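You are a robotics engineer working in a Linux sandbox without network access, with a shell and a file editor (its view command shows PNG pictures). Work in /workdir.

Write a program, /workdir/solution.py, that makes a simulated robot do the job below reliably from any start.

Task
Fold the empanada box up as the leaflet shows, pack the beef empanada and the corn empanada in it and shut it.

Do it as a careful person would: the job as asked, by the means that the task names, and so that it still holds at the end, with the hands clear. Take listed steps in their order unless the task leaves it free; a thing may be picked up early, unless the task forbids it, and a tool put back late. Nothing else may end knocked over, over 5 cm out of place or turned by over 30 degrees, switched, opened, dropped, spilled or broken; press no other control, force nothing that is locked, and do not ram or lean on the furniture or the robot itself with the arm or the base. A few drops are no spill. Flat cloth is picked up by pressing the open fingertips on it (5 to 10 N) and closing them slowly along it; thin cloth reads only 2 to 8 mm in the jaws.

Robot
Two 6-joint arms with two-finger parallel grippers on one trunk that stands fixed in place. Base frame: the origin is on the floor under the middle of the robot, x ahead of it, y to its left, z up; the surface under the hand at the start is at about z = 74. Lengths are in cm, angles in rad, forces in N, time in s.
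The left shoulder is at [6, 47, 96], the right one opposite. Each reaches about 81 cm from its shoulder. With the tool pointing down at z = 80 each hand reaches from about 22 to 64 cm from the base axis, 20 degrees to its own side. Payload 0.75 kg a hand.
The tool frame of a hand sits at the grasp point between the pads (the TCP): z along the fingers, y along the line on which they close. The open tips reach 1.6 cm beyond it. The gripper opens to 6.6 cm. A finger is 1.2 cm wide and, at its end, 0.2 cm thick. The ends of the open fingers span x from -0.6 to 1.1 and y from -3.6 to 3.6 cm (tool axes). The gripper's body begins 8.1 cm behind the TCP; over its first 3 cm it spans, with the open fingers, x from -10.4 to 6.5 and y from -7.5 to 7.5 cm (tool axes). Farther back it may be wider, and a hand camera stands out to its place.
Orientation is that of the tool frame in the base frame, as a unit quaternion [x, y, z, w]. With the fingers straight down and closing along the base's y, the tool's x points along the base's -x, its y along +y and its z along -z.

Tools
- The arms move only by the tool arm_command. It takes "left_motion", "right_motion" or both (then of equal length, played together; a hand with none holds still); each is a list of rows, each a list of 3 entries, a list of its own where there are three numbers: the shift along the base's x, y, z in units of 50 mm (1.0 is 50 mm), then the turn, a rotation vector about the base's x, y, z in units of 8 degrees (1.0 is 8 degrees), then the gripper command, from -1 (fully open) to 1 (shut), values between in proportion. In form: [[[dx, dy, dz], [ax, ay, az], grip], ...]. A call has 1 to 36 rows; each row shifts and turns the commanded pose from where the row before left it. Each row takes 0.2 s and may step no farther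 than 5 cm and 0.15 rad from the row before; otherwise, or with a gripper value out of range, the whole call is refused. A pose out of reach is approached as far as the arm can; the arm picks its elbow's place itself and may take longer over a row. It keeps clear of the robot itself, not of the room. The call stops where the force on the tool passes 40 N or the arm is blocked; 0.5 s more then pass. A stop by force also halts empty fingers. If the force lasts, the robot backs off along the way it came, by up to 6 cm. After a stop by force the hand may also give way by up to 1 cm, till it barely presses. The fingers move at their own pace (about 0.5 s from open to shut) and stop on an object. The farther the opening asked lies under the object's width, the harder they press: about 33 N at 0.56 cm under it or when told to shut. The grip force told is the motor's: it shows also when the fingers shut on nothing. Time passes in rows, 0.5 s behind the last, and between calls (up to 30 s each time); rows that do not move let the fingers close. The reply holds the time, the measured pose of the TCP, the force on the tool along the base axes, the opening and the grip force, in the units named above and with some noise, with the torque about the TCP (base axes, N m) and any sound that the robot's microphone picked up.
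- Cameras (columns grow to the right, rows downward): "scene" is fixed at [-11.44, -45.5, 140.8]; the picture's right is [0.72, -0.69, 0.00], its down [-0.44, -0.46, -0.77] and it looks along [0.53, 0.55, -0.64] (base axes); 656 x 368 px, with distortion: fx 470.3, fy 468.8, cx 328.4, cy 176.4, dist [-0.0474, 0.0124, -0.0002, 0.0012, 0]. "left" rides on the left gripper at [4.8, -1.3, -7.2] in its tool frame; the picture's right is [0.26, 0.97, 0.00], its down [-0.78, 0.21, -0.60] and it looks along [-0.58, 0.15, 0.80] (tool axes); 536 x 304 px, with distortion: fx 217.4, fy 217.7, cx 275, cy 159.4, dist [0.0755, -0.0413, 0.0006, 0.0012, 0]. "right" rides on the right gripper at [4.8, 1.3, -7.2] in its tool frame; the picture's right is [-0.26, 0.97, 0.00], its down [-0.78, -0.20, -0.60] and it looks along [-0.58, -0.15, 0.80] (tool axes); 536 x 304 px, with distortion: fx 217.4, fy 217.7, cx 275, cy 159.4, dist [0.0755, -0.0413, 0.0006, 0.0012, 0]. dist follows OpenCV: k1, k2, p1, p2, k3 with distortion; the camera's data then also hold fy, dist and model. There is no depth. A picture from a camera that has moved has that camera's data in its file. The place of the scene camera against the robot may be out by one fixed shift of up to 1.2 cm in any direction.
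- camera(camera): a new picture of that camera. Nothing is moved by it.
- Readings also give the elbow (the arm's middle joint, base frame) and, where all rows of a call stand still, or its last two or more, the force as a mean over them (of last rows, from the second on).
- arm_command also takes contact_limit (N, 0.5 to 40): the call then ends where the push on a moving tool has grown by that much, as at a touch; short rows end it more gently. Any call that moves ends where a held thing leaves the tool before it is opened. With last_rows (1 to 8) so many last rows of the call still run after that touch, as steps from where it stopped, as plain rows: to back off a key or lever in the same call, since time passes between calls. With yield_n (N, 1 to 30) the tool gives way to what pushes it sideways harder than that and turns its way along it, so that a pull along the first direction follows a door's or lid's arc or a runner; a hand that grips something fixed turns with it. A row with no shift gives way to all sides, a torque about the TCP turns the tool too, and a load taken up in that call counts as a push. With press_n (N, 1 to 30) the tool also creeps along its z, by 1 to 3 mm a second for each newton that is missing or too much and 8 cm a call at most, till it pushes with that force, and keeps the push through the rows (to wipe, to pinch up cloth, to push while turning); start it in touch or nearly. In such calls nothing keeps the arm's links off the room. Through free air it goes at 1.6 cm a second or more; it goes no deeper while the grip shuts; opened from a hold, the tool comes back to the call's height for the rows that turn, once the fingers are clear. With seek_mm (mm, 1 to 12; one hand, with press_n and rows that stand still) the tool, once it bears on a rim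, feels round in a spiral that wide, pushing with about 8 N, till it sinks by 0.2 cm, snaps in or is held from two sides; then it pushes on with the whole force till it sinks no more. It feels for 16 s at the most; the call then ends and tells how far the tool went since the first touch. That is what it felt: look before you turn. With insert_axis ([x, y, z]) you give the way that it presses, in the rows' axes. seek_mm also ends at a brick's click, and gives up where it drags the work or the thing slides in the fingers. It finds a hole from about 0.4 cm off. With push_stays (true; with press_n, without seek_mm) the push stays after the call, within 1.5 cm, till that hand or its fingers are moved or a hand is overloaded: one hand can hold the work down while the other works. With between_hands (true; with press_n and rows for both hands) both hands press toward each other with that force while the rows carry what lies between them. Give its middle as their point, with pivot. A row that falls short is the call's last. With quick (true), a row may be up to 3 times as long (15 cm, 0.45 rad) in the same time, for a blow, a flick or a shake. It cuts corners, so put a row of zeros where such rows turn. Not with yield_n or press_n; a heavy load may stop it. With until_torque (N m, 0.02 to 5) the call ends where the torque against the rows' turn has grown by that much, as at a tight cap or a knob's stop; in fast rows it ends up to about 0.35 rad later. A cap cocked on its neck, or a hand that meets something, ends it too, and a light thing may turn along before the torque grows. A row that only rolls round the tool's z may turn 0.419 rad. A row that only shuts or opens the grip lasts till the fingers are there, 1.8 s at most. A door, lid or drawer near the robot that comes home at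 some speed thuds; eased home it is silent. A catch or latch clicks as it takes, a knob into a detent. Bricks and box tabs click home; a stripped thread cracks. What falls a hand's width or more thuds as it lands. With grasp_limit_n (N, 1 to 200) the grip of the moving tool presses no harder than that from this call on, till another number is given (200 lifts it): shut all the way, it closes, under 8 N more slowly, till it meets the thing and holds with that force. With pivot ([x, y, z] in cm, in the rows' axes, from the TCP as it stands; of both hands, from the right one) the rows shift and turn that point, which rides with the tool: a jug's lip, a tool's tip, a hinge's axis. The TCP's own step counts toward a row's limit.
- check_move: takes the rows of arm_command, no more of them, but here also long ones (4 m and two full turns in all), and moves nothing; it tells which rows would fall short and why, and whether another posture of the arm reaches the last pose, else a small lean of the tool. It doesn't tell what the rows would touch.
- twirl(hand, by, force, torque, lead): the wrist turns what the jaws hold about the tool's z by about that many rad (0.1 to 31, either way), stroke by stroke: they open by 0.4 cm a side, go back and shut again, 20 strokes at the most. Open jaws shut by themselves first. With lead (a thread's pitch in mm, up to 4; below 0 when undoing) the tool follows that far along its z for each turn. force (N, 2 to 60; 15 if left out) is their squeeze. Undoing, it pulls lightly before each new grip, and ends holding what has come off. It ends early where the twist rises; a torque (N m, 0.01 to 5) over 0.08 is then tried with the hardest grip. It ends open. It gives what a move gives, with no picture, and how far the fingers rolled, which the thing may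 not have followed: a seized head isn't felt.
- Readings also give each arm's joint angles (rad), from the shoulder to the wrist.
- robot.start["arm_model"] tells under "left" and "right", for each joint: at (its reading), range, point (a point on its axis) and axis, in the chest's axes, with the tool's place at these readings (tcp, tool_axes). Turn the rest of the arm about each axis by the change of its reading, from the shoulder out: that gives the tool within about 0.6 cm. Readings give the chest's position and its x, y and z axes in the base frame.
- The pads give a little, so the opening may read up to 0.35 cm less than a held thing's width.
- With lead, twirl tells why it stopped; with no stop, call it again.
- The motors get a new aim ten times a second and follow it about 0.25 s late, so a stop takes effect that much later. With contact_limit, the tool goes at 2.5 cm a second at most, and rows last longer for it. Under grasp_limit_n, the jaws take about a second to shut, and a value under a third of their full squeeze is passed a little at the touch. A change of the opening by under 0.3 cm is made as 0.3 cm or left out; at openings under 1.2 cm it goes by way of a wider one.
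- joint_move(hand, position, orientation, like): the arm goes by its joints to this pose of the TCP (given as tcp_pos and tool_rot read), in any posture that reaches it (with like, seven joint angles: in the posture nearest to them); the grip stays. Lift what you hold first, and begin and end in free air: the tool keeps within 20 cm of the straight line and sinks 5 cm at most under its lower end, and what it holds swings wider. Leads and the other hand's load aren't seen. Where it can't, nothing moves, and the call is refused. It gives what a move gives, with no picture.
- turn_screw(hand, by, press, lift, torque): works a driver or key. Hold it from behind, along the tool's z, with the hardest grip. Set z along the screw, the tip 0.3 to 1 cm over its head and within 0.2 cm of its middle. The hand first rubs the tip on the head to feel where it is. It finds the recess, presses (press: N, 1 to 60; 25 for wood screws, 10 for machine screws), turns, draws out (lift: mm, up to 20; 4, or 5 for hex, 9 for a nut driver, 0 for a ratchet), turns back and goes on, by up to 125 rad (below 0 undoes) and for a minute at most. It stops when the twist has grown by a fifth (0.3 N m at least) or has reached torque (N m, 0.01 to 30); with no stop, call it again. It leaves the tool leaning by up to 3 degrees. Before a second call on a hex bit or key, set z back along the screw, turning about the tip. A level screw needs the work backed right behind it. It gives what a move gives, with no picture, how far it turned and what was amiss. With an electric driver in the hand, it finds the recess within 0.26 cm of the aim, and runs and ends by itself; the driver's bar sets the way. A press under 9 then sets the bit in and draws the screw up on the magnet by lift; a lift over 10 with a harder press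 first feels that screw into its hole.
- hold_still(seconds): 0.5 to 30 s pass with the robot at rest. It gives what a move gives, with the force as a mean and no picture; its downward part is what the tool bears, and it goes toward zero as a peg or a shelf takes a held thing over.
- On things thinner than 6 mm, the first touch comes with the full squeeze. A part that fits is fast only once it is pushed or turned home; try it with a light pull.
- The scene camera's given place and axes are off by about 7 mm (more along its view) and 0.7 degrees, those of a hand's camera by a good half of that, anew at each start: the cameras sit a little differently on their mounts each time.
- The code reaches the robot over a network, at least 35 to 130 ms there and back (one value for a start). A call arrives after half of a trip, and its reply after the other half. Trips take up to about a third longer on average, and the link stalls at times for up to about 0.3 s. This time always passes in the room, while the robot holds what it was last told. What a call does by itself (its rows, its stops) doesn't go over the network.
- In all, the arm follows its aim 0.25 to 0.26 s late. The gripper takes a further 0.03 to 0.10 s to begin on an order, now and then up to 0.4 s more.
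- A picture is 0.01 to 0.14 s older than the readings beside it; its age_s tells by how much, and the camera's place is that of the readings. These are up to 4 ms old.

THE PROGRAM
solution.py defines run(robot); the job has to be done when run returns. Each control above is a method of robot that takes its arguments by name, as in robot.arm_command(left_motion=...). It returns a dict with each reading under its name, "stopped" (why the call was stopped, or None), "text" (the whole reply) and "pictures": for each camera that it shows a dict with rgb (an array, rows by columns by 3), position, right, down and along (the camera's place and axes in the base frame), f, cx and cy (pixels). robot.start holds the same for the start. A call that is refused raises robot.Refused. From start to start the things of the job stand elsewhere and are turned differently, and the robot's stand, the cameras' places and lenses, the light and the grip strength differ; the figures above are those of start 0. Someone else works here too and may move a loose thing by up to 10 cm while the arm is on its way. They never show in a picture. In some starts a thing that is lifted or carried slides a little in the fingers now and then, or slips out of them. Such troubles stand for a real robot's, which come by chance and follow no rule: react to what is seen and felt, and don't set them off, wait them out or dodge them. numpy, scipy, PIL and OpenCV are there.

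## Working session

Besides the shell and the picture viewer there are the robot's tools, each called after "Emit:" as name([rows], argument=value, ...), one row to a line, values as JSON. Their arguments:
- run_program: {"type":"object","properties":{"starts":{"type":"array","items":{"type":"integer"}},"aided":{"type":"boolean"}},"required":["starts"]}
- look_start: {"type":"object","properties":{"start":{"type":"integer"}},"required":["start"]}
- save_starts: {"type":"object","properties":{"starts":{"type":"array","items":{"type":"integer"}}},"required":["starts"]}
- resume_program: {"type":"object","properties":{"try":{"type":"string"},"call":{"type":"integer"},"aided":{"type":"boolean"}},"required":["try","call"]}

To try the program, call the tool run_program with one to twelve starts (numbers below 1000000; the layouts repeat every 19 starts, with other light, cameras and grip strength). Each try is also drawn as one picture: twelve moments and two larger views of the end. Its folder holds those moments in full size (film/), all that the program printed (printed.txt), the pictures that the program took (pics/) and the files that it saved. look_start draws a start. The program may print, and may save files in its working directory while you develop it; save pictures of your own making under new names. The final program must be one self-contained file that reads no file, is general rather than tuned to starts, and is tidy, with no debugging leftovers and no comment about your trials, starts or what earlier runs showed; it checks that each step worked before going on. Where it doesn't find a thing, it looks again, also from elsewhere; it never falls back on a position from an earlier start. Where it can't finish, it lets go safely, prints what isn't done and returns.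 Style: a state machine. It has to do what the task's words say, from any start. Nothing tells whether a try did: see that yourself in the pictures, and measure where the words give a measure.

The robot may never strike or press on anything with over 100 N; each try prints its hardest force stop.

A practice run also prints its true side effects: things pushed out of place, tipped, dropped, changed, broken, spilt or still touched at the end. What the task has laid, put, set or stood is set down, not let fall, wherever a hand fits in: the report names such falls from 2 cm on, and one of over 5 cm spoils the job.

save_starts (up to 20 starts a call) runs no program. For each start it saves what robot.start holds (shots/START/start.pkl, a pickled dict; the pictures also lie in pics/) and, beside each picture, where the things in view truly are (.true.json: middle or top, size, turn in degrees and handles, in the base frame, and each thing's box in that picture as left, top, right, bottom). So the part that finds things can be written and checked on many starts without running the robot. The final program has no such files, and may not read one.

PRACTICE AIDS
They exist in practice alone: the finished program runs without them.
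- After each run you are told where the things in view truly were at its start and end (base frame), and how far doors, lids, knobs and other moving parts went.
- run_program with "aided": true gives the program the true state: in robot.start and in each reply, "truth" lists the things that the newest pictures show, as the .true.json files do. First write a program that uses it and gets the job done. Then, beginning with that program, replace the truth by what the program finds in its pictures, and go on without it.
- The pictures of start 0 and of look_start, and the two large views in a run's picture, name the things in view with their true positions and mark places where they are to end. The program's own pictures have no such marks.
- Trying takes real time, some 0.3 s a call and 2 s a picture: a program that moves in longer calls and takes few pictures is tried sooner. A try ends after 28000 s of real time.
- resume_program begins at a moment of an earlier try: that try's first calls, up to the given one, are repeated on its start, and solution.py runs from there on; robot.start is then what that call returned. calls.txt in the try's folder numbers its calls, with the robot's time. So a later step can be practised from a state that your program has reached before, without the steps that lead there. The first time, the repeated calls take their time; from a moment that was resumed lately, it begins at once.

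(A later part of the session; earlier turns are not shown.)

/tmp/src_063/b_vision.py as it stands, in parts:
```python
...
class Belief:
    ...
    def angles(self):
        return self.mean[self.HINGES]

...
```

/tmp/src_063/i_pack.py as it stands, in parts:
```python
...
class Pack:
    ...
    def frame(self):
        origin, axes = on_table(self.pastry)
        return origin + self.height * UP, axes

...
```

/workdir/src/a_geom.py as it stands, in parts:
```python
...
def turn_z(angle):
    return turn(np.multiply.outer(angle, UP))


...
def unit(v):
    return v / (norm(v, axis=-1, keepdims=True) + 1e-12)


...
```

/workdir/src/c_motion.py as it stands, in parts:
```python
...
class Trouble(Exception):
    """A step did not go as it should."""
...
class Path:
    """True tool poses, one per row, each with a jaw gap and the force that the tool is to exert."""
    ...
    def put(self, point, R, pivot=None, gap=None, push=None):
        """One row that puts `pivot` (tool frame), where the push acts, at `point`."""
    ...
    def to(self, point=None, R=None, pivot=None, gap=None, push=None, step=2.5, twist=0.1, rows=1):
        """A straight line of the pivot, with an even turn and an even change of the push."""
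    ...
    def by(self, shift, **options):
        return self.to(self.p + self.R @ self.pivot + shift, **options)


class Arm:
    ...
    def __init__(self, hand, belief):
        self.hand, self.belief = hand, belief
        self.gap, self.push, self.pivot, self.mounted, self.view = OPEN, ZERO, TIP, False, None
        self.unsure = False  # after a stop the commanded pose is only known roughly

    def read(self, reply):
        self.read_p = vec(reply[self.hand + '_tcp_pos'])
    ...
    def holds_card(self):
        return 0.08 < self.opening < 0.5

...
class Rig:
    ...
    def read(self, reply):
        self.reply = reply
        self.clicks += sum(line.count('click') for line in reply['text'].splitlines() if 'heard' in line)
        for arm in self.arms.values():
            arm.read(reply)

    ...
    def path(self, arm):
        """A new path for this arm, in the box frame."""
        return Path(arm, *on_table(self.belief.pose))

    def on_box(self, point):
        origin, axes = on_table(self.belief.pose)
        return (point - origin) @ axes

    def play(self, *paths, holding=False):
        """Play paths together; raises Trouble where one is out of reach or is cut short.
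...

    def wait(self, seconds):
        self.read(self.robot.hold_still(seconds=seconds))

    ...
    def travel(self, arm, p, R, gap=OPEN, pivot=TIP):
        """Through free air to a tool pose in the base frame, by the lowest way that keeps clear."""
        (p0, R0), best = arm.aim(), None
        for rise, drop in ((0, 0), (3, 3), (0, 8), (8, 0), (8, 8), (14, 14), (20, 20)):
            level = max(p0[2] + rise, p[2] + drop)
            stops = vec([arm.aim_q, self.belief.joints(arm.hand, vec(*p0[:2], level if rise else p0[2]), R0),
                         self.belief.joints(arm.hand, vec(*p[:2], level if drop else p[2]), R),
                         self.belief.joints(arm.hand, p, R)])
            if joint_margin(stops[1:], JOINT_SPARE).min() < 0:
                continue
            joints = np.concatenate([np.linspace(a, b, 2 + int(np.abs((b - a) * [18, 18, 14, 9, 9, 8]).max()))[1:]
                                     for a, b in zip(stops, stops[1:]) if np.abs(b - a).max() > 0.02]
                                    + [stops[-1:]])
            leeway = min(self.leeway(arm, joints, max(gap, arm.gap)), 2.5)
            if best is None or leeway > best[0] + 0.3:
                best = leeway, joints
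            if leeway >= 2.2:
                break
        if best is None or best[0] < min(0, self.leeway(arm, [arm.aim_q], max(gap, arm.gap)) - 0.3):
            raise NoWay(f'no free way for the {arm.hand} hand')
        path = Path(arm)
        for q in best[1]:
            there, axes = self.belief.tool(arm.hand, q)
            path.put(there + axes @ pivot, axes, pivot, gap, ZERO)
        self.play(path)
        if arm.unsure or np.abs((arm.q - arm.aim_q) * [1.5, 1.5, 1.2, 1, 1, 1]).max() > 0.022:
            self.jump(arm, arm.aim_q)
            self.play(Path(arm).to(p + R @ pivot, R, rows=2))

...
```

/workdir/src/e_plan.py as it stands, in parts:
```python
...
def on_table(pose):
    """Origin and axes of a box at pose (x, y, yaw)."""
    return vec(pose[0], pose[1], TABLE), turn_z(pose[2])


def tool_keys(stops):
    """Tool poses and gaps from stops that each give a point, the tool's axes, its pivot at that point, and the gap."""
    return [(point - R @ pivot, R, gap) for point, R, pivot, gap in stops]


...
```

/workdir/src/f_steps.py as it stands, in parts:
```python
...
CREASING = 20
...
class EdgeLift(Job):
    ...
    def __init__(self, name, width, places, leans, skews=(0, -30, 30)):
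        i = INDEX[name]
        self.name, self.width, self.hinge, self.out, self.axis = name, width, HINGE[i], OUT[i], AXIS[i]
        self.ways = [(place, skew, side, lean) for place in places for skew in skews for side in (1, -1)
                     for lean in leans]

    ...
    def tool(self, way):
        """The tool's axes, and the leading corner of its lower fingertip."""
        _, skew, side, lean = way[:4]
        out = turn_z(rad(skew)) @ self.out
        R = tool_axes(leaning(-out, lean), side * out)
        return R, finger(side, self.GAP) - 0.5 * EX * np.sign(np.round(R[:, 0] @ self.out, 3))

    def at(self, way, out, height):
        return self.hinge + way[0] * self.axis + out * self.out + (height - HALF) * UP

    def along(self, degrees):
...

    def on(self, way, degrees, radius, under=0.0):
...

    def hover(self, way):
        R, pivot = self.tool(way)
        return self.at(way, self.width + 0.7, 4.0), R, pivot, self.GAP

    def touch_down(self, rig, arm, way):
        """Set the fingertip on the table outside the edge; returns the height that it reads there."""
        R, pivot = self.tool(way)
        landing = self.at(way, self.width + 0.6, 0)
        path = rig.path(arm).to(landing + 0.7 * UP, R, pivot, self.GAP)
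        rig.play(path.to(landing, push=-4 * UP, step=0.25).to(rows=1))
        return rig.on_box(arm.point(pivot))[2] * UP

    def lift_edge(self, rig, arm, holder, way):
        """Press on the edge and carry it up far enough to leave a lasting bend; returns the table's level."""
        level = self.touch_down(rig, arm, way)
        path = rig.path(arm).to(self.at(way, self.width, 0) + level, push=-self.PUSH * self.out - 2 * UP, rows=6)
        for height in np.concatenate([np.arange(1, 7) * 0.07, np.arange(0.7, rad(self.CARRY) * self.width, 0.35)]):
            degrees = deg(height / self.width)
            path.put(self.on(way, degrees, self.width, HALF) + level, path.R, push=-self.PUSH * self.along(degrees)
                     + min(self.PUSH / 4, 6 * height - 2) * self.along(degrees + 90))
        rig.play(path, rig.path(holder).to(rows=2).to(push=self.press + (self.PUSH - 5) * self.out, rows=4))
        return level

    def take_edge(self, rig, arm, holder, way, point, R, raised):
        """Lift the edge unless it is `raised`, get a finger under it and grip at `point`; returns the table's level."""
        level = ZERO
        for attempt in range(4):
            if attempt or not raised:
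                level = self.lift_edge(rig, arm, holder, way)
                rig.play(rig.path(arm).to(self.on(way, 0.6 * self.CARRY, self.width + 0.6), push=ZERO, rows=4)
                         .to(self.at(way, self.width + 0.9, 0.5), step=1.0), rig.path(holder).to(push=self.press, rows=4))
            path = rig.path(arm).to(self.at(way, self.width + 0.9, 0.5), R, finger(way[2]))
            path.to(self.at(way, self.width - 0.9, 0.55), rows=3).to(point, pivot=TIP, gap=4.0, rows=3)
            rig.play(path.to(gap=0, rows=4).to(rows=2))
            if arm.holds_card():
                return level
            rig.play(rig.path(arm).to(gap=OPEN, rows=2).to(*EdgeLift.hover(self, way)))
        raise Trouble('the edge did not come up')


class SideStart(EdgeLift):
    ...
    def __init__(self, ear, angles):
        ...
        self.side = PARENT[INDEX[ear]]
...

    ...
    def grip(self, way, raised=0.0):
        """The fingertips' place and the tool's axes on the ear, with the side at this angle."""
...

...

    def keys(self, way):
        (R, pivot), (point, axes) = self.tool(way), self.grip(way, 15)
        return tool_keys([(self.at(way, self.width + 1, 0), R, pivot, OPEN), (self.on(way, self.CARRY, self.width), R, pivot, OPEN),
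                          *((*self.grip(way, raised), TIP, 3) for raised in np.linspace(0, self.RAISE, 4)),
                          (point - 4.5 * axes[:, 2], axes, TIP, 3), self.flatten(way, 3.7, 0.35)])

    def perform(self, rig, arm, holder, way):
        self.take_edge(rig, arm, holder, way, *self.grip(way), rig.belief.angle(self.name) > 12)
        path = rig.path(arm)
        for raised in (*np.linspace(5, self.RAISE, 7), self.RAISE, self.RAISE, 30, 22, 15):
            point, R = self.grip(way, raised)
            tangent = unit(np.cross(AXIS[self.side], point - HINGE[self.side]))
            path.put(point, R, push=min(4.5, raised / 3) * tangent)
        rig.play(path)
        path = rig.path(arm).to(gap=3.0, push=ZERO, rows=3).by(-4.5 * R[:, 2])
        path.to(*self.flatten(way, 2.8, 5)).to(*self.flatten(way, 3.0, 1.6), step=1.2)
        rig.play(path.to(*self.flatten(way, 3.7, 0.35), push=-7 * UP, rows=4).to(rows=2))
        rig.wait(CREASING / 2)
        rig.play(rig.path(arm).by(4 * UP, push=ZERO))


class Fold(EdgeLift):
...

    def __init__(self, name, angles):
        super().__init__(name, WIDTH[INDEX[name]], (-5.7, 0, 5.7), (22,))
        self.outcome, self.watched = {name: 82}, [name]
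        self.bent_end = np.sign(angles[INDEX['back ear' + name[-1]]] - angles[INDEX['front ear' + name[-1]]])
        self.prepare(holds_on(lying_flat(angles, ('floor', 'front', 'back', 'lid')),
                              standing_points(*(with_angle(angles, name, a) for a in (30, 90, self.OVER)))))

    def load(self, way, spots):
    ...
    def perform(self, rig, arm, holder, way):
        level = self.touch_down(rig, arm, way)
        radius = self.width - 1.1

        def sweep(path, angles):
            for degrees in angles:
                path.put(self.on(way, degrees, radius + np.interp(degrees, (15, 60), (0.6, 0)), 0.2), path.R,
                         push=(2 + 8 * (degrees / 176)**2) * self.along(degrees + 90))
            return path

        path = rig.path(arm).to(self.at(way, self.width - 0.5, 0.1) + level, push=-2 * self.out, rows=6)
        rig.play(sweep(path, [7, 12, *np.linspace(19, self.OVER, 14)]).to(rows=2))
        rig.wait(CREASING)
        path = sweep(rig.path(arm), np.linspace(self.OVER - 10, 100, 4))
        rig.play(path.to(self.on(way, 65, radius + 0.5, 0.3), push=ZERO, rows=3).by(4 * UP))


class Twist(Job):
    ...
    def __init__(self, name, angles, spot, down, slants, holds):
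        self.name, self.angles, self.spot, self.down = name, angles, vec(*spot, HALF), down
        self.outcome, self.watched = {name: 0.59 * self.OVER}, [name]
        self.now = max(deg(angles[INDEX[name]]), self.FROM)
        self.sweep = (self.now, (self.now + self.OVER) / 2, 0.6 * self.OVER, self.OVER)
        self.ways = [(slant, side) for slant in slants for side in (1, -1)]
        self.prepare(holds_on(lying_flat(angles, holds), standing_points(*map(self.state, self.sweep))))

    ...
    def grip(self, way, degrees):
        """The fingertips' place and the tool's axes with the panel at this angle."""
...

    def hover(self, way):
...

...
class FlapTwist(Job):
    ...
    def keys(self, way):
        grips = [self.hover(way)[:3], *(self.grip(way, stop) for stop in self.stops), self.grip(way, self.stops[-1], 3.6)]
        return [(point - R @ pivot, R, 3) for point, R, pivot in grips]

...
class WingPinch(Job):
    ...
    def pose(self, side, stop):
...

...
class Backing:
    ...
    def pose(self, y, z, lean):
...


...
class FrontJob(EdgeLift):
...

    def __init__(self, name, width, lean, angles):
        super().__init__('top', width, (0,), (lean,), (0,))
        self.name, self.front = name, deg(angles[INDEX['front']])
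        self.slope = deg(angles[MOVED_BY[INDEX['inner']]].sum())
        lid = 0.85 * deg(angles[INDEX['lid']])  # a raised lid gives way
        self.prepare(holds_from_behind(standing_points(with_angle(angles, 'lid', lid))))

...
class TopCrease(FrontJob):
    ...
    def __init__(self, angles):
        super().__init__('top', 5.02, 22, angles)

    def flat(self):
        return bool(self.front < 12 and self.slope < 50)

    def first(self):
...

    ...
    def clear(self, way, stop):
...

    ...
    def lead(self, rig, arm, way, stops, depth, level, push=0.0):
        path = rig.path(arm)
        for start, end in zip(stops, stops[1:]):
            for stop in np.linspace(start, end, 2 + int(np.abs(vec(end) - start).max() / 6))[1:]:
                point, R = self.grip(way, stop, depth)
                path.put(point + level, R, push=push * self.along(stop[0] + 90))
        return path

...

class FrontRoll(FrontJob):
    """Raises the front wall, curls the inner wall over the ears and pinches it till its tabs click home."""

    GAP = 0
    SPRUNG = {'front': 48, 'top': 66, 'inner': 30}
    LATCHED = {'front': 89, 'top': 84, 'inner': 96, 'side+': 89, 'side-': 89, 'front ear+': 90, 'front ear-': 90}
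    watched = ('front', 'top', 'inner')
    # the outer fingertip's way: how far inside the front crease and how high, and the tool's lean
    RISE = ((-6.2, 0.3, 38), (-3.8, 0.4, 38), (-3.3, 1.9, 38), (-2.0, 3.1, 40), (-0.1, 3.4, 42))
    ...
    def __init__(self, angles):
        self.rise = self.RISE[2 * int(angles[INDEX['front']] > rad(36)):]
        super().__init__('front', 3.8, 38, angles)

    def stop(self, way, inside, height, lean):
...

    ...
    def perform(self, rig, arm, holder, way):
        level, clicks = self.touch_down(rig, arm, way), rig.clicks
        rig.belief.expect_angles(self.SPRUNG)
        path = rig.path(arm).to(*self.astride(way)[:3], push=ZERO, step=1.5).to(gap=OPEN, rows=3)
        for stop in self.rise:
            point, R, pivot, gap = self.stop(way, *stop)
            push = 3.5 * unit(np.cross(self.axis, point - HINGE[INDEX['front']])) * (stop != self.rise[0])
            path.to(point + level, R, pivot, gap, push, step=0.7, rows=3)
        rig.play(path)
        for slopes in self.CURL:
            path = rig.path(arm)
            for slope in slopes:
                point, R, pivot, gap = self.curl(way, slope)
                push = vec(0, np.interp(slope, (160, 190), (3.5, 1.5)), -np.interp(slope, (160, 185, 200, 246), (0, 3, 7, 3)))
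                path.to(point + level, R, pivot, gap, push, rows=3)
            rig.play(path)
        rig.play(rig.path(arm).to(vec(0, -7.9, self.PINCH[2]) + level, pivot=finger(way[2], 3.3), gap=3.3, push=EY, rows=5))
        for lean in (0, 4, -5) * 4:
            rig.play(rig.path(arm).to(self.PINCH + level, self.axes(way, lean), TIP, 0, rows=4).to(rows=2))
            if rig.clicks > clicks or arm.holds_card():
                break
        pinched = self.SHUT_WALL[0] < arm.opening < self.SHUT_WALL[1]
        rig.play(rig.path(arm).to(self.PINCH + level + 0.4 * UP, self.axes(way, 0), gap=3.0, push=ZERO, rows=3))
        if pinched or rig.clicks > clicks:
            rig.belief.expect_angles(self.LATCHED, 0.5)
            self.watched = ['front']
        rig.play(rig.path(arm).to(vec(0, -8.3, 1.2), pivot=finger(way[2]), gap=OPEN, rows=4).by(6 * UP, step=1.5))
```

```bash
cd /workdir && cp -r src /tmp/src_066 && python3 - <<'E'
import re
def sub(f,a,b,n=1):
    s=open(f).read(); assert s.count(a)>=1,(f,a); 
    if n==1: assert s.count(a)==1,(f,a,s.count(a))
    open(f,'w').write(s.replace(a,b))
c='src/c_motion.py'
sub(c,"""        self.unsure = False  # after a stop the commanded pose is only known roughly
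""","""        self.unsure = False  # after a stop the commanded pose is only known roughly
        self.felt = ZERO  # how far from its believed place this hand has felt the box to be
""")
sub(c,'''        """A new path for this arm, in the box frame."""
        return Path(arm, *on_table(self.belief.pose))
''','''        """A new path for this arm, in the box frame."""
        origin, axes = on_table(self.belief.pose)
        return Path(arm, origin + axes @ arm.felt, axes)
''')
sub(c,'''    def wait(self, seconds):''','''    def miss(self, arm):
        """How far an arm's pivot is from where it is meant to be, in the box frame."""
        p, R = arm.aim()
        return (arm.point(arm.pivot) - p - R @ arm.pivot) @ turn_z(self.belief.pose[2])

    def feel_on(self, arm, way, slack):
        """Let a pushing tool go on along `way` till something holds it up, and shift its paths by as much."""
        for _ in range(3):
            more = min(self.miss(arm) @ way - slack, 0.5)
            if more < 0.07:
                return
            arm.felt = arm.felt + more * way
            self.play(self.path(arm).by(more * way, rows=2).to(rows=2))

    def wait(self, seconds):''')
sub(c,"""        (p0, R0), best = arm.aim(), None
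""","""        (p0, R0), best, arm.felt = arm.aim(), None, ZERO
""")
f='src/f_steps.py'
sub(f,'''        """Set the fingertip on the table outside the edge; returns the height that it reads there."""
        R, pivot = self.tool(way)
        landing = self.at(way, self.width + 0.6, 0)
        path = rig.path(arm).to(landing + 0.7 * UP, R, pivot, self.GAP)
        rig.play(path.to(landing, push=-4 * UP, step=0.25).to(rows=1))
        return rig.on_box(arm.point(pivot))[2] * UP
''','''        """Set the fingertip on the table outside the edge, and take the table's level from that."""
        landing, arm.felt = self.at(way, self.width + 0.6, 0), ZERO
        path = rig.path(arm).to(landing + 0.7 * UP, *self.tool(way), self.GAP)
        rig.play(path.to(landing, push=-4 * UP, step=0.25).to(rows=1))
        rig.feel_on(arm, -UP, 0)
        arm.felt = arm.felt + rig.miss(arm) * UP
''')
sub(f,'''        """Press on the edge and carry it up far enough to leave a lasting bend; returns the table's level."""
        level = self.touch_down(rig, arm, way)
        path = rig.path(arm).to(self.at(way, self.width, 0) + level, push=-self.PUSH * self.out - 2 * UP, rows=6)
''','''        """Press on the edge and carry it up far enough to leave a lasting bend."""
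        self.touch_down(rig, arm, way)
        rig.play(rig.path(arm).to(self.at(way, self.width, 0), push=-self.PUSH * self.out - 2 * UP, rows=6),
                 rig.path(holder).to(rows=2).to(push=self.press + (self.PUSH - 5) * self.out, rows=4))
        rig.feel_on(arm, -self.out, 0.12)
        path = rig.path(arm)
''')
sub(f,"self.on(way, degrees, self.width, HALF) + level, path.R,","self.on(way, degrees, self.width, HALF), path.R,")
sub(f,"""        rig.play(path, rig.path(holder).to(rows=2).to(push=self.press + (self.PUSH - 5) * self.out, rows=4))
        return level
""","""        rig.play(path)
""")
sub(f,''' grip at `point`; returns the table's level."""
        level = ZERO
''',''' grip at `point`."""
''')
sub(f,"level = self.lift_edge(rig, arm, holder, way)","self.lift_edge(rig, arm, holder, way)")
sub(f,"""            if arm.holds_card():
                return level
""","""            if arm.holds_card():
                return
""")
sub(f,"""        level = self.touch_down(rig, arm, way)
        radius""","""        self.touch_down(rig, arm, way)
        radius""")
sub(f,"self.at(way, self.width - 0.5, 0.1) + level,","self.at(way, self.width - 0.5, 0.1),")
sub(f,"self.sweep = (self.now, (self.now + self.OVER) / 2, 0.6 * self.OVER, self.OVER)","self.sweep = np.linspace(self.now, self.OVER, 7)")
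sub(f,"""        grips = [self.hover(way)[:3], *(self.grip(way, stop) for stop in self.stops), self.grip(way, self.stops[-1], 3.6)]
""","""        stops = np.concatenate([np.linspace(start, end, 2, False) for start, end in zip(self.stops, self.stops[1:])])
        grips = [self.hover(way)[:3], *(self.grip(way, stop) for stop in stops), self.grip(way, self.stops[-1], 3.6)]
""")
# front jobs
sub(f,'''    def __init__(self, name, width, lean, angles):
        super().__init__('top', width, (0,), (lean,), (0,))
        self.name, self.front = name, deg(angles[INDEX['front']])
        self.slope = deg(angles[MOVED_BY[INDEX['inner']]].sum())
''','''    def __init__(self, name, angles):
        self.front, self.slope = deg(angles[INDEX['front']]), deg(angles[MOVED_BY[INDEX['inner']]].sum())
        self.flat = bool(self.front < 12 and self.slope < 50)
        width, lean, self.GAP = (5.02, 22, OPEN) if self.flat else (3.8, 38, 0)
        super().__init__('top', width, (0,), (lean,), (0,))
        self.name = name
''')
sub(f,'''        super().__init__('top', 5.02, 22, angles)

    def flat(self):
        return bool(self.front < 12 and self.slope < 50)
''','''        super().__init__('top', angles)
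''')
sub(f,'''    def hover(self, way):
        return super().hover(way) if self.flat() else self.clear(way, self.first())

    def keys(self, way):
        stops = [self.hover(way), (*self.grip(way, self.first()), TIP, 4), (*self.grip(way, self.IN_LINE), TIP, 2),
                 *((*self.grip(way, stop, 1), TIP, 0) for stop in (self.BENT, self.OVER)), self.clear(way, self.LOOSE)]
        return tool_keys([(self.at(way, self.width + 1, 0), *self.tool(way), OPEN)] * self.flat() + stops)

    def lead(self, rig, arm, way, stops, depth, level, push=0.0):''','''    def keys(self, way):
        return tool_keys([(self.at(way, self.width + 1, 0), *self.tool(way), self.GAP),
                          self.hover(way) if self.flat else self.clear(way, self.first()),
                          (*self.grip(way, self.first()), TIP, 4), (*self.grip(way, self.IN_LINE), TIP, 2),
                          *((*self.grip(way, stop, 1), TIP, 0) for stop in (self.BENT, self.OVER)),
                          self.clear(way, self.LOOSE)])

    def lead(self, rig, arm, way, stops, depth, push=0.0):''')
a=open(f).read(); i=a.index("                point, R = self.grip(way, stop, depth)\n"); j=a.index("class FrontRoll")
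a=a[:i]+'''                path.put(*self.grip(way, stop, depth), push=push * self.along(stop[0] + 90))
        return path

    def deepen(self, rig, arm, way):
        """Slide the pads down the wall till they cover the one crease but not the other, though the arm gives way."""
        point, R = self.grip(way, self.IN_LINE, 1)
        radius = point - HINGE[INDEX['front']]
        aim = point
        for _ in range(3):
            path = rig.path(arm).to(gap=2.3, rows=3).to(aim, R, step=0.5)
            rig.play(path.to(rows=1).to(gap=0, rows=4).to(rows=2))
            too_high = norm((radius + aim - point + rig.miss(arm))[1:]) - norm(radius)
            if abs(too_high) < 0.17:
                break
            aim = aim - too_high * unit(radius)

    def perform(self, rig, arm, holder, way):
        point, R = self.grip(way, self.first())
        if self.flat:
            self.take_edge(rig, arm, holder, way, point, R, False)
        else:
            self.touch_down(rig, arm, way)
            path = rig.path(arm).by(9 * UP, push=ZERO).to(*self.clear(way, self.first()))
            rig.play(path.to(point, step=1.2).to(gap=0, rows=5).to(rows=2))
        if not arm.holds_card():
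            raise Trouble('the inner wall is not in the fingers')
        rig.play(self.lead(rig, arm, way, (self.first(), self.IN_LINE), 0, 2.0), holding=True)
        self.deepen(rig, arm, way)
        if not arm.holds_card():
            raise Trouble('the wall\\'s top is not in the fingers')
        rig.play(self.lead(rig, arm, way, (self.IN_LINE, self.BENT, self.OVER), 1), holding=True)
        rig.wait(CREASING)
        path = self.lead(rig, arm, way, (self.OVER, self.LOOSE), 1).to(gap=3.0, rows=4)
        rig.play(path.to(*self.clear(way, self.LOOSE)[:2], step=1.2))


'''+a[j:]
open(f,'w').write(a)
sub(f,"""    GAP = 0
    SPRUNG""","""    SPRUNG""")
sub(f,"super().__init__('front', 3.8, 38, angles)","super().__init__('front', angles)")
sub(f,"""        level, clicks = self.touch_down(rig, arm, way), rig.clicks
""","""        clicks = rig.clicks
        self.touch_down(rig, arm, way)
""")
sub(f,"point + level, R","point, R",0)
sub(f,"self.PINCH[2]) + level,","self.PINCH[2]),")
sub(f,"self.PINCH + level","self.PINCH",0)
E
grep -n "level" src/f_steps.py; grep -n "def take_edge" -A18 src/f_steps.py
```

```text
62:        """Set the fingertip on the table outside the edge, and take the table's level from that."""
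82:    def take_edge(self, rig, arm, holder, way, point, R, raised):
83-        """Lift the edge unless it is `raised`, get a finger under it and grip at `point`."""
84-        for attempt in range(4):
85-            if attempt or not raised:
86-                self.lift_edge(rig, arm, holder, way)
87-                rig.play(rig.path(arm).to(self.on(way, 0.6 * self.CARRY, self.width + 0.6), push=ZERO, rows=4)
88-                         .to(self.at(way, self.width + 0.9, 0.5), step=1.0), rig.path(holder).to(push=self.press, rows=4))
89-            path = rig.path(arm).to(self.at(way, self.width + 0.9, 0.5), R, finger(way[2]))
90-            path.to(self.at(way, self.width - 0.9, 0.55), rows=3).to(point, pivot=TIP, gap=4.0, rows=3)
91-            rig.play(path.to(gap=0, rows=4).to(rows=2))
92-            if arm.holds_card():
93-                return
94-            rig.play(rig.path(arm).to(gap=OPEN, rows=2).to(*EdgeLift.hover(self, way)))
95-        raise Trouble('the edge did not come up')
96-
97-
98-class SideStart(EdgeLift):
99-    """Gets a side off the table: lifts the tip of one of its ears, grips that and pulls the side up by it."""
100-
```

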